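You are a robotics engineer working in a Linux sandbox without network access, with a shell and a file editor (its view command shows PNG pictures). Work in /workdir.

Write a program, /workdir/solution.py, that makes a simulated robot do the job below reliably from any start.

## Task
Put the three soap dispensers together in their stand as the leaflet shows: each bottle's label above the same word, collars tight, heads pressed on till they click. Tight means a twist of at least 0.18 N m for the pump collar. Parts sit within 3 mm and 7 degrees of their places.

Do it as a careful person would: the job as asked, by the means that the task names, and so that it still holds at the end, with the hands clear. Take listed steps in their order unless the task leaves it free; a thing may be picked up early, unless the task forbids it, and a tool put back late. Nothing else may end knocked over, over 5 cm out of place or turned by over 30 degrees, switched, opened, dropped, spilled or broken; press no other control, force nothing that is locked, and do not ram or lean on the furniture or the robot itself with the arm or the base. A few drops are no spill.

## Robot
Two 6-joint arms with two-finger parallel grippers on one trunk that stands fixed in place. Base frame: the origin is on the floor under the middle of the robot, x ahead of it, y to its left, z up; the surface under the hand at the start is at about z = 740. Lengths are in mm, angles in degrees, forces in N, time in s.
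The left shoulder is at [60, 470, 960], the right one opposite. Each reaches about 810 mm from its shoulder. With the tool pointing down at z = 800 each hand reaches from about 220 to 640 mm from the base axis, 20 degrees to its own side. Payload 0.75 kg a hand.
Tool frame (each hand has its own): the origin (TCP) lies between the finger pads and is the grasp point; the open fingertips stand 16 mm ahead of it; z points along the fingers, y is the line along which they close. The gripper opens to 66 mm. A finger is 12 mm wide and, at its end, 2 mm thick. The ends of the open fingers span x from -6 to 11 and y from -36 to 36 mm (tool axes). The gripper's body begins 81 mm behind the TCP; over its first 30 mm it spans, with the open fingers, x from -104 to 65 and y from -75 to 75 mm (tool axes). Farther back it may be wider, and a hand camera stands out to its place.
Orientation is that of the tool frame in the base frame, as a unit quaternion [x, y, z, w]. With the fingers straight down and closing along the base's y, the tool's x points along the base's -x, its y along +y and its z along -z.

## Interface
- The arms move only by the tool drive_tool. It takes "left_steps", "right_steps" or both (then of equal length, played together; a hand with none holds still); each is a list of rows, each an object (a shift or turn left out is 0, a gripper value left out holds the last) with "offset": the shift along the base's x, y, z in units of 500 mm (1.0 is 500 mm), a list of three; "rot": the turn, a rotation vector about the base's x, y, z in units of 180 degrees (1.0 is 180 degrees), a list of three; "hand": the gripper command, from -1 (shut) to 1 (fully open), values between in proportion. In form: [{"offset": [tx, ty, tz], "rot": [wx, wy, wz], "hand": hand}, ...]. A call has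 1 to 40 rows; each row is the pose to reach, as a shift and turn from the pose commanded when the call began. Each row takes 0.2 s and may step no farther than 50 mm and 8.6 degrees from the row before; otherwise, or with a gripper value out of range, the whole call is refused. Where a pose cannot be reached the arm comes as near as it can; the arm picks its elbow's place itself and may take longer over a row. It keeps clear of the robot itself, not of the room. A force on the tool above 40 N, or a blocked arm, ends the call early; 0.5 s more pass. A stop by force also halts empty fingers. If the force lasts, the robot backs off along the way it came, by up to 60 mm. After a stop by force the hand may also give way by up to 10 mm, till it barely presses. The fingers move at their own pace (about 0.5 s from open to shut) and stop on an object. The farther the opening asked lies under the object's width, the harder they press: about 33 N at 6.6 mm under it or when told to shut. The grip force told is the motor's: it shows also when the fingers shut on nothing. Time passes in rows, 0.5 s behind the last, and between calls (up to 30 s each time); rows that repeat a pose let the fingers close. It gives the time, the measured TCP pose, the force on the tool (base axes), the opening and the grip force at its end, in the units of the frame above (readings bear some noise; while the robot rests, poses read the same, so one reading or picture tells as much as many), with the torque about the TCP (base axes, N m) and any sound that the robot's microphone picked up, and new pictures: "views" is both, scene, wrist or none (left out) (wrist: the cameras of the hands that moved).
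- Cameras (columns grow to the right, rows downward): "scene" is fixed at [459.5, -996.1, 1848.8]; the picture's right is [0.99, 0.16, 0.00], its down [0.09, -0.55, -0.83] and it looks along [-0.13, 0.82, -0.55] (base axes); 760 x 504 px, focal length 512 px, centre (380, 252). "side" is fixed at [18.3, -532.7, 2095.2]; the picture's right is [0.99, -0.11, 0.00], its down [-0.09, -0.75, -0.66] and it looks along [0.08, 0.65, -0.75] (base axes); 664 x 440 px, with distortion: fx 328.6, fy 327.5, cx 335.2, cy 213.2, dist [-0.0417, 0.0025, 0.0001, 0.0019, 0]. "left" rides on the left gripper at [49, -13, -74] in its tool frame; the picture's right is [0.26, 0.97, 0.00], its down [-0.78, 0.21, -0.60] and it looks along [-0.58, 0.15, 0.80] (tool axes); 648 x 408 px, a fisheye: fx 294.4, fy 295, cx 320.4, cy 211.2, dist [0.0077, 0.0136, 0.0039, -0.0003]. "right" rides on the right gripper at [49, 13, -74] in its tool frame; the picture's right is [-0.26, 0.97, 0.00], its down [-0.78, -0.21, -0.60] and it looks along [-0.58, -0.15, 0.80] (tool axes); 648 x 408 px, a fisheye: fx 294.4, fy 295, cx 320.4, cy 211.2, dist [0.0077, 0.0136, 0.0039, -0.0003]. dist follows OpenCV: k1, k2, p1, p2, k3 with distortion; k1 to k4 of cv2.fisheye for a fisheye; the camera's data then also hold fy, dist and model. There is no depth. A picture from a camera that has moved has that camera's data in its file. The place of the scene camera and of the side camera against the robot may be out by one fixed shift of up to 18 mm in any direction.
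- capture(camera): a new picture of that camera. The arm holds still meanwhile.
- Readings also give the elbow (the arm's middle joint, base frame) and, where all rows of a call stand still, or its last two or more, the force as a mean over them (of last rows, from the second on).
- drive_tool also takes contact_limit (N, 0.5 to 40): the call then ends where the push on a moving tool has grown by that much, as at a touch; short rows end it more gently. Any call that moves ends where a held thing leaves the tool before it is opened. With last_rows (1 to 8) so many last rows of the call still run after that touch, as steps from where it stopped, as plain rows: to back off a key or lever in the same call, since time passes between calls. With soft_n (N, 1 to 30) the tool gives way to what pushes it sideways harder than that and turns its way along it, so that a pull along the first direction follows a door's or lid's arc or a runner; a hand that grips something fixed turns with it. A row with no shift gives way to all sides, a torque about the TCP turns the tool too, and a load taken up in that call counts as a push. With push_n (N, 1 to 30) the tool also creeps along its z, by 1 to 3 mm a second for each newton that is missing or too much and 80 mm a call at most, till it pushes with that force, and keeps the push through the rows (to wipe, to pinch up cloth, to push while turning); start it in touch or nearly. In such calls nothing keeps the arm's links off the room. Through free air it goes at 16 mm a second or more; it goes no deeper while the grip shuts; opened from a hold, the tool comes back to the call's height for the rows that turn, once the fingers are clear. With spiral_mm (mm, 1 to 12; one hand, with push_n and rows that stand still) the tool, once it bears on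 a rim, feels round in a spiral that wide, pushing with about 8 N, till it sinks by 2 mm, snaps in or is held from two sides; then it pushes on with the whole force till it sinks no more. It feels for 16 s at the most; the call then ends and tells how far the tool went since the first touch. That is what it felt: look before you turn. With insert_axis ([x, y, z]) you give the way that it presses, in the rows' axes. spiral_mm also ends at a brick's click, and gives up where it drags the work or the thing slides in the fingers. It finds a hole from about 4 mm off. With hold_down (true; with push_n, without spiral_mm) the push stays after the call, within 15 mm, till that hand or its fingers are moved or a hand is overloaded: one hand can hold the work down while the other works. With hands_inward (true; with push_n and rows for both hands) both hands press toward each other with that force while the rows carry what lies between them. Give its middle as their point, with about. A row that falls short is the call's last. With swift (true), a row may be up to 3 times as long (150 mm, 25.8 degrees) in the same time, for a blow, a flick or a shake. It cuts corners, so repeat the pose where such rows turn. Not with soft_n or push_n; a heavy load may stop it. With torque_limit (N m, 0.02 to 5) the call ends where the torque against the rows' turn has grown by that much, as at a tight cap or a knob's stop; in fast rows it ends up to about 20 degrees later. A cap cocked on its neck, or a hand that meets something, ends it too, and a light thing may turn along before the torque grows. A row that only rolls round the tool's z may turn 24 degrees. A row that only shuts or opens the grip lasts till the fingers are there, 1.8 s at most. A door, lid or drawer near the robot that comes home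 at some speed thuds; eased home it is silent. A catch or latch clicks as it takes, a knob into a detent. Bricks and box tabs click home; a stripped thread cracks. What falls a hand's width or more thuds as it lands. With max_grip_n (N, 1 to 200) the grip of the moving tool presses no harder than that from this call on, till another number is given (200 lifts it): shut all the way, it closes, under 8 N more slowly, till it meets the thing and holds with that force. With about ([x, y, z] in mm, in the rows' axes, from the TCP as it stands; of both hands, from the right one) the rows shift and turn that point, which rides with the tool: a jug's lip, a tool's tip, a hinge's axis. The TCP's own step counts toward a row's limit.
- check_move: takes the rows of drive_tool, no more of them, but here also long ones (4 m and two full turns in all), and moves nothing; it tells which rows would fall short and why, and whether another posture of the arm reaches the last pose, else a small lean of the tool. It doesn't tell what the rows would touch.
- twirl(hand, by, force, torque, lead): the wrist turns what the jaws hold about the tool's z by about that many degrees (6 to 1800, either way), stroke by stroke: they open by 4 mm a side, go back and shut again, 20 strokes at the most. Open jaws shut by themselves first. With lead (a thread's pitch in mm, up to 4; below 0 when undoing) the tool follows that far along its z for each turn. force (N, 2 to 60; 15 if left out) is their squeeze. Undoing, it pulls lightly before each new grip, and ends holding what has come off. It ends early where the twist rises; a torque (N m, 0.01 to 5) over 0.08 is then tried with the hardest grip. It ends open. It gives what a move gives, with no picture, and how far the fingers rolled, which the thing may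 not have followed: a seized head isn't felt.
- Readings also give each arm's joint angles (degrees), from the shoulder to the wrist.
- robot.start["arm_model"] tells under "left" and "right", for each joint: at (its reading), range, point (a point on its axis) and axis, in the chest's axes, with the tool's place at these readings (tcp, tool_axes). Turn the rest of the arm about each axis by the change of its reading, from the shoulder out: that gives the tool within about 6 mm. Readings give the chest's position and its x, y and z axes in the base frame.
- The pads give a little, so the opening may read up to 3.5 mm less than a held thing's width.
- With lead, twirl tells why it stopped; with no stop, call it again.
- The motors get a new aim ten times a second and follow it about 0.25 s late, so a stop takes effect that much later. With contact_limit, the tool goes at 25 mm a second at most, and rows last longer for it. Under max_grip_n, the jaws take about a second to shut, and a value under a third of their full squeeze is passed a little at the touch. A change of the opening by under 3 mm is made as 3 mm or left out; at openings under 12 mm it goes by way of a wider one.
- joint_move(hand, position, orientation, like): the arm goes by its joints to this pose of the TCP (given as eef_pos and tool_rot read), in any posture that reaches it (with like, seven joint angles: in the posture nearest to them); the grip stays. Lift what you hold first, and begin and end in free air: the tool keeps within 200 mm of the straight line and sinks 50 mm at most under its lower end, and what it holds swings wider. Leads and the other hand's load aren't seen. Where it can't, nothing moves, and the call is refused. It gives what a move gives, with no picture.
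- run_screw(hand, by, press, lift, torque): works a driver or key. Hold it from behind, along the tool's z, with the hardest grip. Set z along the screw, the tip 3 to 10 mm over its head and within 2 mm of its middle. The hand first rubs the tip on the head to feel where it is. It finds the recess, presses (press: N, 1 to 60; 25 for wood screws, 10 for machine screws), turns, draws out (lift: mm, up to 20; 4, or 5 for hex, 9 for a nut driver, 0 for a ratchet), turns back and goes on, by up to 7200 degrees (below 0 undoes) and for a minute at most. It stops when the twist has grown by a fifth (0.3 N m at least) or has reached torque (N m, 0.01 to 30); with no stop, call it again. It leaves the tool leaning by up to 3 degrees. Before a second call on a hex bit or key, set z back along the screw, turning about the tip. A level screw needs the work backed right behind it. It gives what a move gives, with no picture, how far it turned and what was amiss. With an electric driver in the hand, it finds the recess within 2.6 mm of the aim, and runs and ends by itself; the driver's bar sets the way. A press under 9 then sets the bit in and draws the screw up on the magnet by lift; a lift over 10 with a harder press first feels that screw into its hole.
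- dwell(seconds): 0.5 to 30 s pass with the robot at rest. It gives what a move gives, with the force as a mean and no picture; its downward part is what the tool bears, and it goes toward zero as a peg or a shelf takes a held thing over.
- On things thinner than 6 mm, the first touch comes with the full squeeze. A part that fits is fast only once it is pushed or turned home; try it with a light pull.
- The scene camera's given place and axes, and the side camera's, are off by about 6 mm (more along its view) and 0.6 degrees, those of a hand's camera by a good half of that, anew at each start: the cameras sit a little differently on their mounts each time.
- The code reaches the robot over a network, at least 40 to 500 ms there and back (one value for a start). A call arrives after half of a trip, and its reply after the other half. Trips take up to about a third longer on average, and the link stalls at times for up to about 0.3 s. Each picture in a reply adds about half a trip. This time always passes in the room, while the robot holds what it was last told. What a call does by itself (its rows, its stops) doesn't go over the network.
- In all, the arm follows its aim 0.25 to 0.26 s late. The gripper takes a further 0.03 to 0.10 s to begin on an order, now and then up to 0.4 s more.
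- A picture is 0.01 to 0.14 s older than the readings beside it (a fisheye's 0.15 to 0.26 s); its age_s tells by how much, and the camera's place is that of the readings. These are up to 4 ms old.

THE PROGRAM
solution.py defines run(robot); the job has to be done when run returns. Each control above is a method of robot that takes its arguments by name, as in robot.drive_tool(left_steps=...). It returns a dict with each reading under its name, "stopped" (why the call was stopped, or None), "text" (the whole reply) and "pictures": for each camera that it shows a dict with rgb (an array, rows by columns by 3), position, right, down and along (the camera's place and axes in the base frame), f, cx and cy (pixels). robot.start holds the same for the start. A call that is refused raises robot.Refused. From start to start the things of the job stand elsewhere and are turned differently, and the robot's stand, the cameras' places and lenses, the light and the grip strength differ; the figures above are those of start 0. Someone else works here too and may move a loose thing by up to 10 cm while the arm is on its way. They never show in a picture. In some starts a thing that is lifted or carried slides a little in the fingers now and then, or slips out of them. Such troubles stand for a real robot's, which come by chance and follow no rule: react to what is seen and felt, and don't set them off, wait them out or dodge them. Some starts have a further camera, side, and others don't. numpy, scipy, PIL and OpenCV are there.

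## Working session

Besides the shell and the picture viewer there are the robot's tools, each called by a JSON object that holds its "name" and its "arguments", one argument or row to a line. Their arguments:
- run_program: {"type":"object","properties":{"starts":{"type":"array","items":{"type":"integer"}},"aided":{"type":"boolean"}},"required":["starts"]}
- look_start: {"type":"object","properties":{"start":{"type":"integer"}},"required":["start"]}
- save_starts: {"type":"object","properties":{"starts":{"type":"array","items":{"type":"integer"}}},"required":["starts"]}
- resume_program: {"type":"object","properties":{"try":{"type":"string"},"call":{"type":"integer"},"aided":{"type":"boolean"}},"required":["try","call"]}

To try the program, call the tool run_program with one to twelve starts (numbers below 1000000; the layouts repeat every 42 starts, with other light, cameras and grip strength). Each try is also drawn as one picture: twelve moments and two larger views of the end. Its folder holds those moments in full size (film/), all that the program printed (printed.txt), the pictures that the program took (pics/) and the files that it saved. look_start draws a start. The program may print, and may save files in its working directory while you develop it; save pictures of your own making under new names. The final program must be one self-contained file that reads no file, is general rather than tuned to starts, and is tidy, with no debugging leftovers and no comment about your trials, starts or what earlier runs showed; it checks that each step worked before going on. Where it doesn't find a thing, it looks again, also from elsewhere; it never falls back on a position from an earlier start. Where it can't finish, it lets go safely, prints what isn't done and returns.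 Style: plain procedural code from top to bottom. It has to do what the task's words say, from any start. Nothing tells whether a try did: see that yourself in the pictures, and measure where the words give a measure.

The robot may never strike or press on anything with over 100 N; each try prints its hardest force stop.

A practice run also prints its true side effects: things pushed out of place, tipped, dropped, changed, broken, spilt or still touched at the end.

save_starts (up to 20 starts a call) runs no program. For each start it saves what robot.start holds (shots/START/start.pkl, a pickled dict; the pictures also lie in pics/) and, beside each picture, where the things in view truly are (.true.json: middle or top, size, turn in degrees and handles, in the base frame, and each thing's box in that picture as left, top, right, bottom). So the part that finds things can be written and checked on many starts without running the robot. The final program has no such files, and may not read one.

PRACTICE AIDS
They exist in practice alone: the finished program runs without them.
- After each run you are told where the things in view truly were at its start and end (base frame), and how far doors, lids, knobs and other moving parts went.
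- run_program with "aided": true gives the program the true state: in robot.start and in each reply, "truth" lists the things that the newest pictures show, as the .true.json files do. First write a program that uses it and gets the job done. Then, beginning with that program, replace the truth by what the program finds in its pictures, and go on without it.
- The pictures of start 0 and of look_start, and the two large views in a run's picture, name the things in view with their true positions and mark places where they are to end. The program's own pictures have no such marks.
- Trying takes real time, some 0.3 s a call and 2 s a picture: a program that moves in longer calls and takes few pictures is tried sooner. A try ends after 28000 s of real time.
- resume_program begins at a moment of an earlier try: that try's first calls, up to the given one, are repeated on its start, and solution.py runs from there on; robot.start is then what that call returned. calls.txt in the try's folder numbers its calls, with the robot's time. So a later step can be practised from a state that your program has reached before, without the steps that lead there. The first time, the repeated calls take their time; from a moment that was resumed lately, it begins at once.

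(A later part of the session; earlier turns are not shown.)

```bash
cd /workdir && cat src/e_room.py src/f_plan.py
```

```text
# ---------------------------------------------------------------- keeping clear of the room

FINGER_POINTS = np.vstack([np.linspace(low, high, count, endpoint=False).reshape(-1, 3)
                           for low, high, count in zip(FINGER, FINGER[1:], (7, 2, 1, 2))])
PALM_POINTS = np.vstack([box_points((-28, 32), (-75, 75), (-111, -81), step=31),
                         box_points((-104, -50), (-25, 25), (-125, -81), step=45),
                         box_points((32, 65), (-30, 30), (-100, -70), step=35)])
ARM_RADIUS = 42
BOARD_THICKNESS = 12
WRIST_REACH = 598


def middle_of(thing):
    return on_thing(thing, thing['middle'])


def is_among(thing, things):
    return any(thing is other for other in things)


def of_kind(kind, things=None):
    return [thing for thing in (S['things'] if things is None else things) if thing['kind'] == kind]


def standing_things(skip=()):
    return [thing for thing in S['things'] if not is_among(thing, [*skip, *S['held'].values()])]


def inside_board(points):
    """How far points lie inside the board's edges, seen from above."""
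    return (SHAPES['board']['blocks'][0][1] - abs(in_thing(S['board'], points)))[..., :2].min(-1)


def ground_under(points, margin=0):
    return S['board']['p'][2] - BOARD_THICKNESS * (inside_board(points) < -margin)


def over_ground(points):
    """Heights over the board or the table, with a slope for the step between them."""
    return points[:, 2] - S['board']['p'][2] - np.clip(2 * inside_board(points) + 2, -BOARD_THICKNESS, 0)


def from_leaflets(points):
    return (points - S['leaflets'][0]) @ S['leaflets'][1]


def from_things(points, things, radius=0.):
    """The least distance between some balls and the things or the leaflets, up to 30 mm."""
    radius = np.broadcast_to(radius, len(points))
    least = min(30, (from_leaflets(points) - radius).min())
    for thing in things:
        near = norm(points - middle_of(thing)) - radius < thing['radius'] + least
        if near.any():
            least = min(least, (distance(thing['shape'], in_thing(thing, points[near])) - radius[near]).min())
    return least


def hand_points(gap):
    finger = FINGER_POINTS + [0, gap / 2, 0]
    return np.vstack([finger, finger * [1, -1, 1], PALM_POINTS])


def clearance(hand, q, gap, things):
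    """How far the arm stays above the ground, and from all else."""
    elbow, wrist, p, R, _ = links(hand, q + S['offset'][hand])
    points = hand_points(gap) @ R.T + p
    balls = np.vstack([np.linspace(p - 135 * R[:, 2], wrist, 3), np.linspace(wrist, elbow, 6)[1:]])
    radius = np.r_[np.zeros(len(points)), np.full(len(balls), ARM_RADIUS)]
    points = np.vstack([points, balls])
    return (over_ground(points) - radius).min(), from_things(points, things, radius)


def lifted(hand, q, level):
    """The same way of the tool with all that it carries above a level, drawn in from the leaflets and full stretch."""
    p, R = forward(hand, q + S['offset'][hand])
    points, load = hand_points(opening(hand)), S['held'][hand]
    if load is not None:
        points = np.vstack([points, on_thing(load['hold'], load['skin'])])
    points = points @ R.T + p
    rise = max(0, level - points[:, 2].min())
    p = p + rise * UP
    away = S['leaflets'][1] * [1, 1, 0]
    p = p + away / norm(away) ** 2 * np.clip(25 - from_leaflets(points + rise * UP).min(), 0, rise / 2)
    wrist = p - WRIST_TO_TCP * R[:, 2] - shoulder(hand)
    reach = max(WRIST_REACH, norm(wrist - rise * UP))
    p = p - unit(wrist * [1, 1, 0]) * max(0, norm(wrist[:2]) - np.sqrt(reach ** 2 - wrist[2] ** 2))
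    higher = inverse(hand, p, R)
    return q if higher is None or rise == 0 else np.clip(higher - S['offset'][hand], JOINT_LOW, JOINT_HIGH)


def safe_level():
    tops = [on_thing(thing, thing['skin'])[:, 2].max() for thing in standing_things()]
    return max(tops + [S['board']['p'][2] + 118]) + 22


def follow(hand, corners, speed=36, **options):
    """Along a row of close postures, at an even pace with a gentle start and end."""
    corners = np.array([S['q'][hand], *corners])
    frames = [forward(hand, q) for q in corners]
    steps = [max(norm(a[0] - b[0]) / speed, norm(rotvec(a[1] @ b[1].T)) / 6.5, abs(turn).max() / 11, 1e-6)
             for a, b, turn in zip(frames, frames[1:], np.diff(corners, axis=0))]
    along = np.r_[0, np.cumsum(steps)]
    for count in range(1, 400):
        pace = np.minimum(1, np.minimum(.4 * np.arange(1, count + 1), .3 * np.arange(count, 0, -1)))
        if pace.sum() >= along[-1]:
            break
    marks = np.cumsum(pace) / pace.sum() * along[-1]
    path = list(np.transpose([np.interp(marks, along, column) for column in corners.T])) + [corners[-1]]
    while len(path) > 40:
        unhindered(drive({hand: path[:30]}))
        path = path[30:]
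    unhindered(drive({hand: path}, **options))


def rising(hand, q, level):
    low = forward(hand, q)[0][2] - 110
    return [lifted(hand, q, height) for height in np.linspace(min(low, level), level, 16)]


def rise(hand, **options):
    follow(hand, rising(hand, S['q'][hand], safe_level()), **options)


def cross(hand, goal, **options):
    """Up over everything, across, and down to a posture."""
    start, level = S['q'][hand], safe_level()
    across = [lifted(hand, q, level) for q in np.linspace(start, goal, 24)]
    follow(hand, rising(hand, start, level) + across + rising(hand, goal, level)[::-1] + [goal], **options)


def parking(hand):
    return joints_for(hand, np.array([270, -470. * SIDE[hand], 990]), tool_frame(-10 * SIDE[hand]))


def is_parked(hand):
    return abs(parking(hand) - S['q'][hand]).max() < 5


def park(hand):
    if not is_parked(hand):
        cross(hand, parking(hand))


def travel(hand, goal, **options):
    if goal is None:
        raise Trouble('the %s arm does not reach there' % hand)
    park(OTHER[hand])
    cross(hand, goal, **options)


# ---------------------------------------------------------------- choosing how to hold a thing and where to put it

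# Width between the pads, height of the pads' contact on the thing, the fingertips' lead over that contact, squeeze.
GRIPS = {'bottle': (49.8, 76, 9, 200), 'seal': (24.2, 7.7, 3.2, 14), 'pump': (11.8, 12, 6, 200),
         'collar': (34.2, 11.5, 6.5, 200), 'spring': (16.8, 10.5, 5, 12), 'head': (26, 16, 6, 200)}
GRIP_YAWS = {'bottle': (0, 90, 180, -90),
             'head': [side + yaw for yaw in (0, 20, -20, 38, -38, 50, -50) for side in (0, 180)]}
SPINS = range(-180, 180, 15)
TILTS = (0, 12, -12, 24, -24, 35, -35, 45, -45, 55)
STEEP_TILTS = (-55, 68, -68, 80, -80, 90, -90, 105, -105, 120, -120, 135, -135, 150, -150, 180)
# Let go at this lean, a thing still rights itself.
RIGHTING = {'bottle': 10, 'seal': 28, 'collar': 24, 'spring': 16, 'head': 20}


def contact_on_tool(thing):
    return np.array([2.5, 0, 16 - GRIPS[thing['kind']][2]])


def contact_on_thing(thing):
    return GRIPS[thing['kind']][1] * UP


def wide_gap(thing):
    return min(66, GRIPS[thing['kind']][0] + 14)


def tilt_of(R):
    return np.degrees(np.arccos(np.clip(R[2, 2], -1, 1)))


def is_tilted(thing):
    return bool(tilt_of(thing['R']) > 8)


def nearer_hand(point):
    return min(HANDS, key=lambda hand: norm(point - shoulder(hand)))


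def raised(thing, p, R):
    """How much higher than at p the pads have to touch a thing for the fingers to clear the ground."""
    points = (hand_points(wide_gap(thing)) - contact_on_tool(thing)) @ R.T + p
    return max(0, 2 - over_ground(points).min())


def approach(thing, R):
    return -R[:, 2] if is_tilted(thing) else UP


def pose_cost(hand, p, R, point, gap, things, away, limit=np.inf):
    """How awkward it is to reach a pose of the tool from that far away; infinite where it can't be done."""
    postures = []
    for place in (p, p + away):
        postures.append(joints_for(hand, place, R, point, 2))
        if postures[-1] is None:
            return np.inf
    low, high = postures
    tight = np.minimum(postures - JOINT_LOW, JOINT_HIGH - postures).min(0)
    cost = np.maximum(0, 14 - tight).sum() + max(0, 60 - low[2]) + abs(low[[3, 5]]).sum() / 40
    cost += sum(25 for other, place, axes in S['failed'] if other == hand and norm(place - p) < 110
                and np.trace(axes.T @ R) > 2.85)
    least = 12
    for q, width in ((low, gap), ((low + high) / 2, gap), (high, 66)):
        if cost + 3 * (12 - least) > limit:
            return np.inf
        above, beside = clearance(hand, q, width, things)
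        least = min(least, beside)
        if above < 1.5 or least < 2:
            return np.inf
    return cost + 3 * (12 - least)


def cheapest(hand, thing, options, things, lift, limit):
    """The best of some options (cost, place of the pads' contact, tool axes) under a limit, or None."""
    best = None
    for cost, p, R in sorted(options, key=lambda option: option[0]):
        if cost >= limit:
            break
        rise_by = raised(thing, p, R)
        if rise_by < (6.5 if is_tilted(thing) else 1.5):
            cost += 6 * rise_by
            away = lift * UP if lift else 45 * approach(thing, R)
            cost += pose_cost(hand, p + rise_by * UP, R, contact_on_tool(thing), wide_gap(thing), things, away,
                              limit - cost)
            if cost < limit:
                limit, best = cost, (cost, p, R)
    return best


def apart_from(point, things):
    """The things, but for those of a dispenser that stands at this point."""
    stacked = [part for stack in S['stacks'] for part in stack if norm((stack[0]['p'] - point)[:2]) < 30]
    return [thing for thing in things if not is_among(thing, stacked)]


def plan_transfer(thing, places, others, beside, lift, limit=np.inf):
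    """The cheapest hand, grip and goal for moving a thing. For a grip, places() gives the options at the goal."""
    kind, contact = thing['kind'], on_thing(thing, contact_on_thing(thing))
    groups = [[yaw] for yaw in GRIP_YAWS[kind]] if kind in GRIP_YAWS else [SPINS]
    drawn_out = 85 if kind == 'pump' and not is_tilted(thing) else 0
    others, best = apart_from(contact, others), {'cost': limit}
    for tilt, yaws, hand in itertools.product(TILTS + STEEP_TILTS * is_tilted(thing), groups, HANDS):
        # A pump's tube leaves the picture when the camera leans down, and a spout is in the way of a slanting grip.
        extra = 40 * (kind == 'pump' and tilt > 27) + max(0, abs((yaws[0] + 90) % 180 - 90) - 30) * (kind == 'head')
        tools = [thing['R'] @ tool_frame(yaw, tilt) for yaw in yaws]
        options = [(extra + tilt_of(-R) / 2, contact, R) for R in tools]
        start = cheapest(hand, thing, options, others, drawn_out, best['cost'])
        if start:
            options = [(start[0] + cost + tilt_of(-R), p, R) for cost, p, R in places(tool_frame(yaws[0], tilt))]
            end = cheapest(hand, thing, options, beside, lift, best['cost'])
            if end:
                grip = thing['R'].T @ start[2]
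                R = end[2] @ grip.T
                best = {'cost': end[0], 'hand': hand, 'grip': grip, 'p': end[1] - R @ contact_on_thing(thing), 'R': R}
    return best if 'hand' in best else {'cost': np.inf}


def room_round(spots, things):
    return np.min([distance(thing['shape'], in_thing(thing, spots + 3 * UP)) for thing in things], 0)


def free_spots(thing, others, ghosts):
    """Level spots with room round them that are handy for one arm or for both, and how awkward each is."""
    spots = box_points((200, 620), (-560, 640), (0, 0), step=14)[::2]
    spots[:, 2] = ground_under(spots)
    width = {'bottle': 35, 'head': 30}.get(thing['kind'], thing['radius'])
    width = max(width, thing['radius']) if is_tilted(thing) else width
    rim = (width + 12) * np.array([rot_z(angle)[:, 0] for angle in range(0, 360, 45)])
    level = (inside_board(spots) > width + 8) | (inside_board(spots) < -width - 20)
    level &= over_table(spots[:, None] + rim).all(1) & (from_leaflets(spots) > 90)
    room = room_round(spots, others + ghosts) - width
    tall = room_round(spots, [other for other in others + ghosts[-1:] if other['kind'] in ('bottle', 'stand', 'rack')])
    crowding = np.maximum(0, 40 - room) + np.maximum(0, 75 - tall) + 15 * (inside_board(spots) < 0)
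    crowding[~level | (room < 22)] = np.inf
    reach = np.array([norm((spots - shoulder(hand))[:, :2]) for hand in HANDS])
    awkward = (np.maximum(0, reach - 500) + np.maximum(0, 340 - reach)) / 4
    chosen = []
    for cost in [*awkward, awkward.sum(0)] * 2:
        cost = cost + crowding + norm((spots - thing['p'])[:, :2]) / 80
        for _, spot in chosen:
            cost[norm(spots - spot) < 55] = np.inf
        if cost.min() < np.inf:
            chosen.append((crowding[cost.argmin()] + awkward.min(0)[cost.argmin()], spots[cost.argmin()]))
    return chosen


def plan_relay(thing, onward=None, ghosts=()):
    """A transfer to a free spot, from which the onward plan costs little. The thing ends upright if that can be."""
    kind, others, rests = thing['kind'], standing_things([thing]), []
    spots = free_spots(thing, others, list(ghosts))
    for cost, spot in spots if kind in RIGHTING else ():
        for yaws in [[yaw] for yaw in SPINS[::2]] if kind in GRIP_YAWS else [SPINS]:
            ahead = onward(dict(thing, p=spot, R=rot_z(yaws[0])), others)['cost'] if onward else 0
            rests += [(cost + 2 * ahead, spot, yaw) for yaw in yaws if ahead < np.inf]

    def at_lean(grip, lean):
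        R = rot(lean * grip[:, 1])
        return R, ((contact_on_thing(thing) - thing['skin']) @ R[2]).max() * UP

    def standing(grip):
        for lean in np.linspace(-1, 1, 5) * RIGHTING[kind] if is_tilted(thing) else [0]:
            R, height = at_lean(grip, lean)
            if tilt_of(-R @ grip) < 95:
                yield from ((cost + 1.5 * abs(lean), spot + height, rot_z(yaw) @ R @ grip) for cost, spot, yaw in rests)

    def lying(grip):
        for (cost, spot), lean, turn in itertools.product(spots, (90, -90), (0, 20, -20)):
            R, height = at_lean(grip, lean)
            yaw = heading(shoulder(nearer_hand(spot)) - spot) - heading(R[:, 2]) + turn
            yield cost + abs(turn) + 3 * height[2], spot + height, rot_z(yaw) @ R @ grip
    plan = plan_transfer(thing, standing, others, others, 45) if rests else {'cost': np.inf}
    if plan['cost'] == np.inf and is_tilted(thing):
        plan = plan_transfer(thing, lying, others, others, 45)
    return plan
```

```bash
cd /workdir && cat src/h_search.py src/k_run.py src/j_stand.py
```

```text
# ---------------------------------------------------------------- looking round

# Places, yaws and tilts of the left and the right tool from which their cameras take in the whole table.
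SURVEY = [((330, 230, 1000, -10, -5), (330, -160, 1000, 10, -5)), ((320, 430, 1000, 0, -5), (320, 0, 1000, 0, -5)),
          ((340, 620, 1000, 15, 0), (430, -50, 990, 85, 5)), ((520, 660, 990, -60, 0), (480, -150, 990, 5, 10)),
          ((500, 520, 990, 85, -5), (480, -250, 990, 80, 0)), ((500, 420, 990, 0, 0), (470, -350, 990, 20, 0)),
          ((490, 300, 990, 80, 0), (330, -400, 1000, 0, -5)), ((480, 200, 990, -15, 10), (450, -280, 990, -75, 0)),
          ((430, 130, 990, -85, 0), (380, -330, 960, 30, 25)), ((330, 60, 1000, -10, 0), (400, -330, 960, -20, 20))]
# The nearest point, in tool axes, that the hand camera is aimed at, and the way to farther ones.
NEAR_SIGHT, FARTHER = np.array([-33., 0., 50.]), np.array([-.55, 0, .83])
# Scores of an outline that shows plainly, and of the faintest that is still believed.
PLAIN = {'bottle': .52, 'seal': .55, 'pump': .5, 'collar': .54, 'spring': .42, 'head': .56, 'stand': .5}
FAINT = {'bottle': .4, 'seal': .44, 'pump': .36, 'collar': .42, 'spring': .35, 'head': .44, 'stand': .42}


def survey():
    """Pictures of the whole table, each time from somewhat different poses."""
    views, turn = [], (0, -20, 20)[S['surveys'] % 3]
    for count, pair in enumerate(SURVEY, 1):
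        goals = {hand: joints_for(hand, np.array(place[:3]), tool_frame(place[3] + turn, place[4]), np.zeros(3))
                 for hand, place in zip(HANDS, pair)}
        if all(q is not None for q in goals.values()) and not swing(goals, gap=66, views='wrist')['stopped']:
            views += S['view'].values()
            for hand in HANDS if S['surveys'] == 0 else ():
                trim_aim(hand, goals[hand], 1 / count)
    S['surveys'] += 1
    return views


def look_round(point, count, far=0, shunned=()):
    """Pictures of a point from ways that differ from each other and from the shunned ones."""
    options, views, shunned, things = [], [], list(shunned), standing_things()
    lowest = 25 if len(of_kind('bottle')) == 3 else 125
    for hand, more, tilt, yaw in itertools.product(HANDS, (0, 40, 100), (0, -20, 20, 40), range(-180, 180, 30)):
        R, aim = tool_frame(yaw, tilt), NEAR_SIGHT + (far + more) * FARTHER
        q = joints_for(hand, point, R, aim, 4)
        if q is not None:
            options.append((hand, q, more, R @ (S['mount'][hand][0] - aim)))

    def cost(option):
        hand, q, more, sight = option
        likeness = max([unit(sight) @ way for way in shunned] + [.4])
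        return more / 100 + abs(q - S['q'][hand]).max() / 300 + 3 * likeness + .3 * is_parked(hand)
    for _ in range(count):
        for hand, q, _, sight in sorted(options, key=cost):
            above, beside = clearance(hand, q, 66, things)
            line = np.linspace(point + unit(sight) * (35 + far / 2), point + sight, 20)
            if above > lowest and beside > 15 and from_things(line, things) > 0:
                travel(hand, q, gap=66, views='wrist')
                views.append(S['view'][hand])
                shunned.append(unit(sight))
                break
    return views


def forget(thing):
    S['things'][:] = [other for other in S['things'] if other is not thing]


def lose(thing, why):
    """Give up what is known of a thing's place, so that it is looked for next."""
    forget(thing)
    S['lost'].append(middle_of(thing))
    raise Trouble('the %s %s' % (thing['kind'], why))


def square_up(thing):
    """Tell a pose so that the planned grips fit it: upright if nearly so, else with a round thing's y axis level."""
    middle, axis = middle_of(thing), thing['R'][:, 2]
    if thing['kind'] == 'spring':
        axis = axis * np.sign(axis @ (unit(shoulder(nearer_hand(middle)) - middle) + 2 * UP))
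    if axis[2] > .99:
        thing['R'] = rot_z(heading(thing['R'][:, 0]))
    elif thing['kind'] not in GRIP_YAWS:
        thing['R'] = rot_z(heading(axis)) @ rot_y(np.degrees(np.arccos(np.clip(axis[2], -1, 1))))
    thing['p'] = middle - thing['R'] @ thing['middle']
    return thing


def add_bottle(spot, colour, views):
    fixed = of_kind('stand') + of_kind('rack')
    bottle = find_pose(['bottle'], spot, views, fixed, [colour], [0])
    if bottle['score'] < PLAIN['bottle']:
        bottle = find_pose(['bottle'], spot, views, fixed, [colour], [0, 20, 45, 90])
    if bottle['score'] > .2:
        bottle.update(colour=colour, checked=bottle['score'] > PLAIN['bottle'] and not is_tilted(bottle))
        read_label(square_up(bottle), views)
        S['things'].append(bottle)


def is_taken(spot):
    """Whether a known thing is at a spot, or the fingers have twice found nothing there."""
    return (from_things(spot[None], S['things']) < 4 or sum(norm(spot - place) < 20 for place in S['empty']) > 1 or
            any(norm((middle_of(thing) - spot)[:2]) < 15 for thing in S['things']))


def add_small_parts(views):
    """First those that show plainly, then others after a closer look."""
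    spots, looks = small_spots(views, S['things']), 0
    for closely, (_, spot, names, kinds) in itertools.product((False, True), spots):
        kinds = [kind for kind in kinds if len(of_kind(kind)) < 3 and (closely or kind != 'pump')]
        middle = spot + (ground_under(spot) + 8) * UP
        if kinds and looks < 6 and not is_taken(middle):
            looks += closely
            seen = views + (look_round(middle, 2) if closely else [])
            part = find_pose(kinds, spot, seen, S['things'], names, [0, 180])
            if closely and part['score'] < PLAIN.get(part.get('kind'), 1) + .03:
                part = find_pose(kinds, spot, seen, S['things'], names, [0, 30, 60, 90, 135, 180])
            if part['score'] > (FAINT if closely else PLAIN).get(part.get('kind'), 1):
                S['things'].append(square_up(part))


def search(views):
    """Add to the known things those that the pictures show."""
    things = S['things']
    for spot, colour in bottle_spots(views, things):
        add_bottle(spot, colour, views)
    for kind, finder in (('stand', find_stand), ('rack', find_rack)):
        things += [] if of_kind(kind) else finder(views, things)
    things += find_racked_pumps(views, things)
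    for bottle in [bottle for bottle in of_kind('bottle') if not bottle['checked']]:
        closer = look_round(middle_of(bottle), 2, 60)
        forget(bottle)
        add_bottle(middle_of(bottle) * [1, 1, 0], bottle['colour'], views + closer)
    for bottle in of_kind('bottle'):
        bottle['checked'] = True
    if any(len(of_kind(kind)) < 3 for kind in SMALL):
        add_small_parts(views)


def all_known():
    return all(len(of_kind(kind)) == 3 for kind in GRIPS) and of_kind('stand') and of_kind('rack')


def look_again():
    """Round the place where something went missing, else over the whole table."""
    if S['lost']:
        search(look_round(S['lost'].pop() * [1, 1, 0] + S['board']['p'][2] * UP, 3, 130))
        return
    for hand in HANDS:
        park(hand)
    search(survey())


def look_for_label(bottle):
    for _ in range(3):
        if not label_known(bottle):
            blank = [bottle['R'] @ rot_z(90 * face)[:, 0] for face in range(4) if bottle['label'][face] < -.1]
            read_label(bottle, look_round(on_thing(bottle, [0, 0, 55]), 1, 70, blank + [UP]))


def prepare(robot):
    """Calibrate the arms and cameras on a first survey, and find the board and the leaflets."""
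    S.update(robot=robot, q={}, aim={}, mount={}, view={}, wood={}, held=dict.fromkeys(HANDS), snaps=0, surveys=0,
             troubles=0, things=[], stacks=[[], [], []], lost=[], doubt=[], empty=[], failed=[])
    for name, size in (('offset', 6), ('shift', 3), ('lean', 3)):
        S[name] = {hand: np.zeros(size) for hand in HANDS}
    take(robot.start)
    for hand, q in S['q'].items():
        S['aim'][hand] = q + sag_and_friction(hand, q)[0]
    views = list(S['view'].values()) + survey()
    matches = matched_rays(views)
    calibrate(views, matches)
    learn_wood(views)
    find_board(views)
    find_leaflets(views, matches)
    return views


# ---------------------------------------------------------------- the job

def check_stack(pocket):
    """Look closely at a dispenser's top part, or at its empty pocket."""
    stack, stand = S['stacks'][pocket], of_kind('stand')[0]
    if stack:
        inspect(stack[-1], stack, [])
        return
    views = look_round(middle_of(stand), 2, 150)
    stand.update(fit(stand, views, [4, 4, 1, 0, 0, 2.5], standing_things([stand])))
    if stand['score'] < FAINT['stand']:
        lose(stand, 'is no longer where it was')


def next_move():
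    """Do the one thing that the job needs next."""
    kind = STEPS[min(len(stack) for stack in S['stacks'])]
    holding = [hand for hand in HANDS if S['held'][hand] is not None]
    slack = [stack for stack in S['stacks'] if len(stack) > 3 and not stack[3]['tight']]
    ready = of_kind('stand') and of_kind('rack') and len(of_kind('bottle')) == 3 and loose_parts(kind)
    if holding:
        put_back(holding[0])
    elif S['lost'] or not ready or S['surveys'] < 2 and not all_known() and not S['stacks'][0]:
        look_again()
    elif S['doubt']:
        check_stack(S['doubt'].pop())
    elif not any(S['stacks']) and not stand_in_reach(of_kind('stand')[0]):
        bring_stand()
    elif slack:
        tighten(slack[0])
    else:
        install(kind)


def run(robot):
    first_views = prepare(robot)
    for _ in range(130):
        if all(len(stack) == len(STEPS) for stack in S['stacks']) or S['troubles'] > 24 or S['surveys'] > 6:
            break
        try:
            if first_views:
                views, first_views = first_views, None
                search(views)
            next_move()
        except Trouble as trouble:
            print('Trying again, as %s.' % trouble)
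            S['troubles'] += 1
            S['failed'] += [(hand, place_of(hand), pose(hand)[1]) for hand in HANDS]
    for hand in HANDS * 2:
        try:
            if S['held'][hand] is not None:
                put_back(hand)
            park(hand)
        except Trouble as trouble:
            print('While clearing the hands, %s.' % trouble)
    for pocket, stack in enumerate(S['stacks'], 1):
        undone = list(STEPS[len(stack):]) + ['tightening'] * (len(stack) > 3 and not stack[3]['tight'])
        print('Dispenser %d: %s' % (pocket, 'not done: ' + ', '.join(undone) if undone else 'done'))


# ---------------------------------------------------------------- sliding the stand to where both arms reach it

STAND_CONTACT = np.array([3., 0., 9.])


def stand_in_reach(stand):
    pockets = on_thing(stand, [[0, k * PITCH, 0] for k in (-1, 0, 1)])
    left, right = (norm((pockets - shoulder(hand))[:, :2]) for hand in HANDS)
    return right.max() < 622 and np.minimum(left, right).max() < 552


def stand_ways(stand):
    """Rows of poses for the stand: a turn on the spot if it lies crosswise, else ways to the board's front."""
    board, shares = S['board'], np.linspace(0, 1, 9)
    turn = (heading(board['R'][:, 0]) - heading(stand['R'][:, 0]) + 90) % 180 - 90
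    if abs(turn) > 35:
        pivot = stand['p'] + 56 * stand['R'][:, 1] * np.sign(stand['R'][0, 1])
        return [[dict(stand, R=rot_z(s * angle) @ stand['R'], p=pivot + rot_z(s * angle) @ (stand['p'] - pivot))
                 for s in shares] for angle in (turn, turn - 180 * np.sign(turn))]
    goal = np.array([0, -48, stand['p'][2]])
    goal[0] = max(300, (46 - 175 - in_thing(board, goal)[0]) / board['R'][0, 0])
    return [[dict(stand, R=rot_z(min(1, 1.5 * s) * turn) @ stand['R'],
                  p=stand['p'] + (goal - stand['p']) * np.clip([s + lag * np.sin(np.pi * s), s - lag * np.sin(np.pi * s), 0], 0, 1))
             for s in shares] for lag in (0, .15, .3, -.15)]


def in_the_way(way):
    """The loose things that the stand would touch or, where it ends, crowd."""
    def is_near(thing):
        gaps = [distance(ghost['shape'], in_thing(ghost, on_thing(thing, thing['skin'])) * [1, 1, 0]).min() for ghost in way]
        moving = [gap for gap, ghost in zip(gaps, way) if gap < gaps[0] - 3]
        return min(moving + [99]) < (40 if thing['kind'] == 'bottle' else 18) or gaps[-1] < 40 * stand_in_reach(way[-1])
    return [thing for thing in S['things'] if thing['kind'] not in ('stand', 'rack', 'pump') and is_near(thing)]


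def way_cost(way):
    rack = of_kind('rack')[0]
    gaps = [distance(rack['shape'], in_thing(rack, on_thing(ghost, ghost['skin'] * [1, 1, .1]))).min() for ghost in way]
    overhang = [-inside_board(on_thing(ghost, ghost['skin'])).min() for ghost in way]
    return len(in_the_way(way)) + max(0, min(gaps[0], 20) - min(gaps)) + max(0, max(overhang) - max(overhang[0], 5)) / 8


def plan_pull(way):
    """The hand and the grip, on a wall between the pockets or for a turn on the near end, that go farthest."""
    stand, best = way[0], {'cost': 0}
    turning = norm(way[-1]['R'] - stand['R']).max() > .6
    walls = [(-125.5 * np.sign(stand['R'][0, 1]), 19, 34)] if turning else [(45, 38.3, 52), (-45, 38.3, 52)]
    others = [thing for thing in S['things'] if thing['kind'] != 'stand']
    for hand, (at, width, gap), yaw, tilt in itertools.product(HANDS, walls, (0, 180), (0, 12, -12, 24, -24, 35)):
        grip, contact, costs = tool_frame(yaw, tilt), np.array([0, at, 25]), []
        for ghost in way:
            cost = pose_cost(hand, on_thing(ghost, contact), ghost['R'] @ grip, STAND_CONTACT, gap, others, 45 * UP)
            if cost == np.inf:
                break
            costs.append(cost + abs(tilt))
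            if max(costs) - 60 * (len(costs) - 1) < best['cost']:
                best = {'cost': max(costs) - 60 * (len(costs) - 1), 'hand': hand, 'grip': grip, 'contact': contact,
                        'width': width, 'gap': gap, 'count': len(costs)}
    if 'hand' not in best:
        raise Trouble('no arm can pull the stand')
    return best


def haul(hand, p, R, force):
    """Go straight to a pose with the joints led by as much as they give under a force."""
    path = line_path(hand, p, R, STAND_CONTACT, 14)
    if not path:
        raise Trouble('the %s arm has no straight way there' % hand)
    aims = []
    for q in [S['q'][hand], *path]:
        sag, friction = sag_and_friction(hand, q)
        torque = force @ np.degrees(jacobian(hand, q, forward(hand, q)[0])[:3]) / 1000
        aims.append(q + sag + friction * np.sign(path[-1] - S['q'][hand]) + GIVE * torque)
    aims = [aim + (S['aim'][hand] - aims[0]) * max(0, 1 - row / 3) for row, aim in enumerate(aims)]
    return play({hand: aims[1:] + aims[-1:]}, [None] * len(aims))


def pull(way):
    stand, plan = of_kind('stand')[0], plan_pull(way)
    hand, grip, contact = plan['hand'], plan['grip'], plan['contact']
    others = standing_things([stand])
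    travel(hand, joints_for(hand, on_thing(stand, contact) + 45 * UP, stand['R'] @ grip, STAND_CONTACT), gap=66, views='wrist')
    seen = fit(stand, [S['view'][hand]], [2, 2, 1, 0, 0, .7], others)
    if seen['score'] < FAINT['stand']:
        lose(stand, 'is no longer where it was')
    stand.update(seen)
    unhindered(slide(hand, on_thing(stand, contact), stand['R'] @ grip, STAND_CONTACT, 15, gap=plan['gap']))
    settle(hand, on_thing(stand, contact), stand['R'] @ grip, STAND_CONTACT, 1.5, 2.5, 3)
    hold_still(hand, 0, max_grip_n=200)
    gripping, lag = is_gripping(hand, plan['width']), np.zeros(3)
    keep_hold(stand, *pose(hand))
    for ghost in way[1:plan['count']] if gripping else ():
        p = on_thing(ghost, contact)
        force = 8 * unit((p - place_of(hand, STAND_CONTACT)) * [1, 1, 0]) + np.clip(lag, -6, 6)
        stopped = haul(hand, p, ghost['R'] @ grip, force)['stopped']
        miss = p - place_of(hand, STAND_CONTACT)
        lag += .4 * miss
        if stopped or norm(miss) > 22:
            break
    hold_still(hand, plan['gap'], firm=0)
    follow_tool(stand, *pose(hand))
    stand.update(R=rot_z(heading(stand['R'][:, 0])), p=np.r_[stand['p'][:2], seen['p'][2]])
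    back_off(hand, 50)
    views = [S['view'][hand]] + look_round(middle_of(stand), 1, 150)
    stand.update(fit(stand, views, [4, 4, 1, 0, 0, 2.5], others))
    if stand['score'] < FAINT['stand']:
        lose(stand, 'is not where the hand left it')


def bring_stand():
    """Clear the way by one thing, or if it is clear pull the stand along it."""
    way = min(stand_ways(of_kind('stand')[0]), key=way_cost)
    for thing in sorted(in_the_way(way), key=lambda thing: thing['kind'] != 'bottle'):
        plan = plan_relay(thing, ghosts=way) if thing.get('cleared', 0) < 3 else {'cost': np.inf}
        if plan['cost'] < np.inf:
            thing['cleared'] = thing.get('cleared', 0) + 1
            return relay(thing, plan)
    pull(way)
```

```bash
cd /workdir && cat src/i_handle.py
```

```text
# ---------------------------------------------------------------- picking up and putting down

def keep_hold(thing, p, R):
    thing['hold'] = {'p': R.T @ (thing['p'] - p), 'R': R.T @ thing['R']}


def follow_tool(thing, p, R):
    thing['p'], thing['R'] = p + R @ thing['hold']['p'], R @ thing['hold']['R']


def is_gripping(hand, width):
    return width - 5 < opening(hand) < width + 2.5


def back_off(hand, height=38):
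    """Straight up with the fingers as they are; then they open wide for a picture."""
    goal, R = place_of(hand) + height * UP, pose(hand)[1]
    if line_path(hand, goal, R, TIP, 15):
        unhindered(slide(hand, goal, R, speed=15, gap=66, late=True, views='wrist'))
    else:
        rise(hand, gap=66, late=True, views='wrist')


def grip_pose(thing, grip):
    p, R = on_thing(thing, contact_on_thing(thing)), thing['R'] @ grip
    return p + raised(thing, p, R) * UP, R


def pick(thing, hand, grip):
    kind, point = thing['kind'], contact_on_tool(thing)
    width, _, _, squeeze = GRIPS[kind]
    p, R = grip_pose(thing, grip)
    travel(hand, joints_for(hand, p + 45 * approach(thing, R), R, point), gap=66, views='wrist')
    slant = 2.5 * is_tilted(thing)
    seen = fit(thing, [S['view'][hand]], [2, 2, .7, slant, slant, 2 * (kind in GRIP_YAWS)], standing_things([thing]))
    if seen['score'] < FAINT[kind]:
        lose(thing, 'is no longer where it was')
    thing.update(seen, source={'p': seen['p'], 'R': seen['R']})
    p, R = grip_pose(thing, grip)
    unhindered(slide(hand, p + (2 if kind == 'seal' else 1) * UP, R, point, 15, gap=wide_gap(thing)))
    settle(hand, p, R, point, 1.5, 1 if kind == 'seal' else 2)
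    hold_still(hand, 0, max_grip_n=squeeze)
    if not is_gripping(hand, width):
        S['empty'] += [middle_of(thing)] if opening(hand) < 3 else []
        hold_still(hand, max(opening(hand), wide_gap(thing)))
        back_off(hand)
        lose(thing, 'did not come between the fingers')
    keep_hold(thing, *pose(hand))
    thing['hold']['p'][1] -= on_thing(thing['hold'], contact_on_thing(thing))[1]
    S['held'][hand] = thing
    if kind == 'pump' and not is_tilted(thing):
        unhindered(slide(hand, place_of(hand, point) + 85 * UP, pose(hand)[1], point, 20))


def look_at_load(hand):
    """Measure in the newest picture how the held thing sits between the fingers."""
    thing, view = S['held'][hand], S['view'][hand]
    kind, axes = thing['kind'], view['tool'][1]
    follow_tool(thing, *view['tool'])
    held = dict(thing, pivot=contact_on_thing(thing))
    seen = fit(held, [view], [1.5, .5, .7, .5, .5 if kind == 'seal' else 1.5, 1], axes=axes)
    if seen['score'] < PLAIN[kind] + .04 or is_tilted(thing['source']):
        for spread in ([3, .7, 2.5, 1.5, 6, 1.5], [4, .7, 3, 3, 14, 3]):
            slipped = fit(held, [view], spread, axes=axes)
            seen = slipped if slipped['score'] > seen['score'] + .05 else seen
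    if seen['score'] < FAINT[kind] - .04:
        raise Trouble('the %s does not show between the fingers as it should' % kind)
    thing.update(p=seen['p'], R=seen['R'])
    keep_hold(thing, *view['tool'])


def carry_to(hand, p, R, level=0., speed=10, within=0.):
    """Bring the held thing to a pose; its point at that level counts. Returns how much too high it stays."""
    hold = S['held'][hand]['hold']
    point, p, R = on_thing(hold, level * UP), p + level * R[:, 2], R @ hold['R'].T
    unhindered(slide(hand, p, R, point, speed))
    if within and place_of(hand, point)[2] - p[2] < 5:
        settle(hand, p, R, point, within, 1.8, 4)
    return place_of(hand, point)[2] - p[2]


def let_go(hand):
    thing = S['held'][hand]
    hold_still(hand, GRIPS[thing['kind']][0] + (9 if thing['kind'] == 'bottle' else 4.5))
    S['held'][hand] = None
    back_off(hand)


def set_down(hand, p, R, height=45):
    """Put the held thing on the ground, or back into the rack, and see how it has come to rest."""
    thing = S['held'][hand]
    kind, hold = thing['kind'], thing['hold']
    over = joints_for(hand, p + height * UP, R @ hold['R'].T, hold['p'], -6)
    travel(hand, over, views='wrist')
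    if height > 45:
        carry_to(hand, p + 78 * UP, R, -73, within=2)
    elif not thing.get('unsure'):
        look_at_load(hand)
        R = forward(hand, over + S['offset'][hand])[1] @ thing['hold']['R'] if tilt_of(R) > 3 else R
        R = R if joints_for(hand, p, R @ thing['hold']['R'].T, thing['hold']['p']) is not None else thing['R']
        p = at_rest(thing, p + R @ thing['middle'], R)['p']
    carry_to(hand, p + 2 * UP, R, speed=8)
    let_go(hand)
    resting = dict(thing, p=p, R=R)
    if height == 45 and tilt_of(R) < 40:
        resting = at_rest(thing, middle_of(resting), rot(unit(np.cross(R[:, 2], UP)) * tilt_of(R)) @ R)
    far = 2.5 + thing['radius'] * np.radians(tilt_of(R)) / 2
    thing.update(fit(resting, [S['view'][hand]], [far, far, .7, 0, 0, 3 * (kind in GRIP_YAWS)], standing_things([thing])))
    if thing['score'] < PLAIN[kind] or is_tilted(thing):
        forget(thing)
        S['lost'].append(middle_of(thing))
    square_up(thing)


def relay(thing, plan):
    pick(thing, plan['hand'], plan['grip'])
    thing['spare'] = plan
    set_down(plan['hand'], plan['p'], plan['R'])


def put_back(hand):
    """After trouble: find out whether the hand still holds its thing, and if so put it where it can stay."""
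    thing = S['held'][hand]
    hold_still(hand)
    follow_tool(thing, *pose(hand))
    if not is_gripping(hand, GRIPS[thing['kind']][0]) and opening(hand) < 8 or thing.get('returns', 0) > 2:
        let_go(hand)
        thing['returns'] = 0
        lose(thing, 'has left the hand')
    place = thing.get('spare') or thing['source']
    thing.update(unsure=True, returns=thing.get('returns', 0) + 1)
    set_down(hand, place['p'], place['R'], 88 if thing['kind'] == 'pump' and not is_tilted(place) else 45)


# ---------------------------------------------------------------- fitting the parts

STEPS = ('bottle', 'seal', 'pump', 'collar', 'spring', 'head')
# A part's seat over the origin of the one before it, how high over its seat it is measured, and the room it needs.
SEATS = {'bottle': (12, 38, 70), 'seal': (100.6, 21, 42), 'pump': (9, 88, 95), 'collar': (-11.6, 58, 70),
         'spring': (18, 40, 50), 'head': (33.5, 25, 45)}
# The way down: heights over the seat, the level on the part that has to be in line there, and within how many mm.
STAGES = {'bottle': [(26, 0, .9), (2, 0, 0)], 'seal': [(9.5, 0, .7), (3.2, 0, 0)],
          'pump': [(78, -73, 2.5), (29, -25, .8), (2, -25, 0)], 'collar': [(32, 15, 1.5), (21.5, 15, .6), (7, 15, 0)],
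          'spring': [(28, 0, 1.2), (18, 0, .8), (3, 0, 0)], 'head': [(13, 0, .7), (5, 0, 0)]}


def seat_in(pocket):
    """Where the next part of a dispenser goes."""
    stack = S['stacks'][pocket]
    below = stack[3] if len(stack) == 5 else stack[-1] if stack else None
    foot = on_thing(of_kind('stand')[0], [0, (pocket - 1) * PITCH, 0]) if below is None else below['p']
    return foot + SEATS[STEPS[len(stack)]][0] * UP


def plan_fitting(thing, pocket, others):
    stand, seat = of_kind('stand')[0], seat_in(pocket)
    contact, spins = seat + contact_on_thing(thing), [0] if thing['kind'] in GRIP_YAWS else SPINS

    def places(grip):
        return [(0, contact, stand['R'] @ rot_z(spin) @ grip) for spin in spins if tilt_of(-grip) < 60]
    return plan_transfer(thing, places, others, apart_from(seat, others), SEATS[thing['kind']][2], 260)


def viewing_posture(hand, seat, R):
    """Over the seat, and so far aside that the camera sees it past the held part."""
    thing = S['held'][hand]
    hold, tool = thing['hold'], R @ thing['hold']['R'].T
    over = seat + SEATS[thing['kind']][1] * UP
    eye, sight = over + tool @ (S['mount'][hand][0] - hold['p']), tool @ rot_y(-10) @ UP
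    target = seat + (10 if thing['kind'] in ('collar', 'seal') else 0) * UP
    back = unit(tool[:, 0] * [1, 1, 0])
    aside = (target - eye - sight * (target - eye)[2] / sight[2]) @ back
    aside = -26 if thing['kind'] == 'bottle' else np.clip(aside, -45, 45)
    for share in (1, .6, .3):
        q = joints_for(hand, over + share * aside * back, tool, hold['p'])
        if q is not None and clearance(hand, q, opening(hand), standing_things())[1] > 6:
            return q
    return joints_for(hand, over, tool, hold['p'], -6)


def look_at_seat(hand, pocket):
    """Measure in the newest picture where the part is that takes the held one."""
    stack = S['stacks'][pocket]
    below = stack[min(len(stack), 4) - 1] if stack else of_kind('stand')[0]
    covers = [thing for thing in S['things'] if thing is not below]
    spin = .4 * (below['kind'] in ('stand', 'bottle'))
    seen = fit(below, [S['view'][hand]], [1.8, 1.8, 1.2, 0, 0, spin], covers)
    if seen['count'] > 20:
        if seen['score'] < FAINT[below['kind']]:
            S['doubt'].append(pocket)
            raise Trouble('the %s does not show where it was' % below['kind'])
        below.update(seen)


def press_home(hand, snaps):
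    hold = S['held'][hand]['hold']
    for force in (12, 16, 22, 28):
        if S['snaps'] == snaps:
            bear_down(hand, force, on_thing(hold, 16 * UP), 1)


def lower_onto(hand, seat, R):
    """Down the stages; where the part catches, up again and a little aside. Returns whether it went all the way."""
    stages = STAGES[S['held'][hand]['kind']]
    for aside in ((0, 0), (1.2, 0), (-1.2, 0), (0, 1.2), (0, -1.2)):
        goal = seat + R @ [*aside, 0]
        if all(carry_to(hand, goal + height * UP, R, level, 10 if within else 6, within) < 5.5
               for height, level, within in stages):
            return True
        carry_to(hand, goal + stages[0][0] * UP, R)
        hold_still(hand, views='wrist')
        look_at_load(hand)
    return False


def inspect(part, stack, views):
    """Whether a part sits on its seat. Its pose is updated either way; one that doesn't show at all is lost."""
    kind, covers = part['kind'], [thing for thing in S['things'] if thing is not part]
    spin, depth = 2 * (kind in GRIP_YAWS), 1 if kind == 'spring' else 2.5
    for last in (False, True):
        views = views + (look_round(middle_of(part) + 8 * UP, 2, 10 + 50 * (kind == 'bottle')) if last or not views else [])
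        level = fit(part, views, [1.8, 1.8, depth, 0, 0, spin], covers)
        free = max((fit(part, views, [size, size, 2 * size, 4 * size, 4 * size, spin], covers) for size in (1.5, 3)),
                   key=lambda pose: pose['score'])
        astray = tilt_of(free['R']) > 6 or norm(free['p'] - part['p']) > 5
        if level['score'] > max(FAINT[kind], free['score'] - .05 if astray else 0) and level['p'][2] < part['p'][2] + 4:
            if last or level['score'] > PLAIN[kind]:
                part.update(level)
                return True
    stack.pop()
    part.update(max(level, free, key=lambda pose: pose['score']))
    if square_up(part)['score'] < FAINT[kind]:
        lose(part, 'is not on its seat')
    return False


def fit_part(thing, pocket, plan):
    hand, kind, stack = plan['hand'], thing['kind'], S['stacks'][pocket]
    pick(thing, hand, plan['grip'])
    thing['spare'] = None
    travel(hand, viewing_posture(hand, seat_in(pocket), plan['R']), views='wrist')
    look_at_load(hand)
    look_at_seat(hand, pocket)
    seat, snaps = seat_in(pocket), S['snaps']
    R = rot_z(heading(plan['R'][:, 0])) if kind not in GRIP_YAWS else of_kind('stand')[0]['R']
    carry_to(hand, seat + SEATS[kind][1] * UP, R, speed=12)
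    if not lower_onto(hand, seat, R):
        raise Trouble('the %s does not go onto its seat' % kind)
    if kind == 'head':
        press_home(hand, snaps)
    thing.update(p=seat + {'collar': 6, 'head': .5}.get(kind, 0) * UP, R=R, turned=0, tight=False)
    stack.append(thing)
    let_go(hand)
    if not inspect(thing, stack, [S['view'][hand]]):
        raise Trouble('the %s sits askew' % kind)
    if kind == 'head' and S['snaps'] == snaps:
        stack.pop()
        raise Trouble('the head did not click')


def install(kind):
    """Fit one more part of a kind, the hardest first; or move it to where that is easier."""
    parts = loose_parts(kind)
    pockets = [k for k, stack in enumerate(S['stacks']) if len(stack) == STEPS.index(kind)]
    shares = [list(enumerate(order)) for order in itertools.permutations(pockets, len(parts))]
    if kind == 'bottle':
        shares = [[(k, of_kind('stand')[0]['colours'].index(bottle['colour'])) for k, bottle in enumerate(parts)]]
        for bottle in parts:
            if not is_tilted(bottle):
                look_for_label(bottle)
    plans = {}
    for k, pocket in set(itertools.chain(*shares)):
        ready = (kind == 'pump' or not is_tilted(parts[k])) and (kind != 'bottle' or label_known(parts[k]))
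        plans[k, pocket] = plan_fitting(parts[k], pocket, standing_things([parts[k]])) if ready else {'cost': np.inf}
    share = min(shares, key=lambda pairs: sum(min(plans[pair]['cost'], 130) for pair in pairs))
    for k, pocket in sorted(share, key=lambda pair: -plans[pair]['cost']):
        part, plan = parts[k], plans[k, pocket]
        if plan['cost'] > 85 and (kind != 'pump' or plan['cost'] == np.inf):
            detour = plan_relay(part, lambda moved, others: plan_fitting(moved, pocket, others))
            if detour['cost'] < 2 * plan['cost'] - 40:
                return relay(part, detour)
        if plan['cost'] < np.inf:
            return fit_part(part, pocket, plan)
    lose(parts[S['troubles'] % len(parts)], 'is out of reach')


def loose_parts(kind):
    return [thing for thing in of_kind(kind) if not any(is_among(thing, stack) for stack in S['stacks'])]


# ---------------------------------------------------------------- tightening a collar

# A collar is run down with a light grip by this many degrees, and then drawn tight to this twist (N m).
RUN_DOWN, TIGHT = 690, .26
THREAD = 3 / 360


def twist_felt(hand):
    return -np.dot(S['reply'][hand + '_wrist_torque'], pose(hand)[1][:, 2])


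def turn_collar(hand, collar, angle, step, **options):
    before = S['q'][hand][5]
    reply = roll(hand, angle, step, **options)
    collar['turned'] += SIDE[hand] * (S['q'][hand][5] - before)
    return reply['stopped']


def draw_tight(hand, collar):
    """Turn slowly till the twist rises, and then bit by bit till it is enough."""
    turn_collar(hand, collar, 6, 1.6)
    free = min(twist_felt(hand), .1)
    if not turn_collar(hand, collar, 70, 2, torque_limit=.2):
        return False
    for _ in range(6):
        turn_collar(hand, collar, 2, 1.1)
        if twist_felt(hand) - max(free, 0) > TIGHT:
            return True
    return False


def tighten(stack):
    bottle, collar = stack[0], stack[3]
    hand, covers = nearer_hand(collar['p']), [thing for thing in S['things'] if thing is not collar]

    def rim():
        return np.r_[collar['p'][:2], bottle['p'][2] + 106.5 - min(6, THREAD * collar['turned'])]

    def upright():
        return tool_frame(heading(-pose(hand)[1][:, 0]))
    centre = np.array([0, 0, 16.])
    over = joints_for(hand, rim() + 38 * UP, tool_frame(heading(rim() - shoulder(hand))), centre, -5)
    travel(hand, None if over is None else np.r_[over[:5], 0], gap=66, views='wrist')
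    seen = fit(collar, [S['view'][hand]], [2, 2, 1.5, 0, 0, 0], covers)
    if seen['score'] < FAINT['collar']:
        S['doubt'].append([other is stack for other in S['stacks']].index(True))
        raise Trouble('the collar does not show where it was')
    collar.update(seen)
    unhindered(slide(hand, rim(), upright(), centre, 12, gap=54))
    for _ in range(12):
        light = min(232, RUN_DOWN - collar['turned'])
        firm = light < 25
        roll(hand, -SIDE[hand] * S['q'][hand][5] - (25 if firm else light / 2))
        settle(hand, rim(), upright(), centre + [2.5 * firm, 0, 0], 1, 2.5, 3)
        hold_still(hand, 0, max_grip_n=200 if firm else 15)
        gripping = is_gripping(hand, GRIPS['collar'][0])
        if gripping and firm:
            collar['tight'] = draw_tight(hand, collar)
        elif gripping and turn_collar(hand, collar, light, 22, torque_limit=.15):
            collar['turned'] = max(collar['turned'], RUN_DOWN - 232)
        hold_still(hand, 54, firm=0)
        if collar['tight'] or not gripping:
            break
    roll(hand, -SIDE[hand] * S['q'][hand][5])
    for _ in range(3):
        back_off(hand)
        seen = fit(dict(collar, p=rim() - 2.5 * UP), [S['view'][hand]], [3, 3, 1.5, 0, 0, 0], covers)
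        if norm((seen['p'] - collar['p'])[:2]) < 4.5 or seen['score'] < FAINT['collar']:
            break
        # The bottle has jammed aslant in its pocket.
        unhindered(slide(hand, seen['p'] + 2.5 * UP, upright(), centre, 12, gap=54))
        hold_still(hand, 0, max_grip_n=8)
        slide(hand, rim(), upright(), centre, 3)
        hold_still(hand, 54, firm=0)
    if seen['score'] > FAINT['collar']:
        collar.update(seen)
    if not collar['tight']:
        raise Trouble('the collar has not come tight')
```

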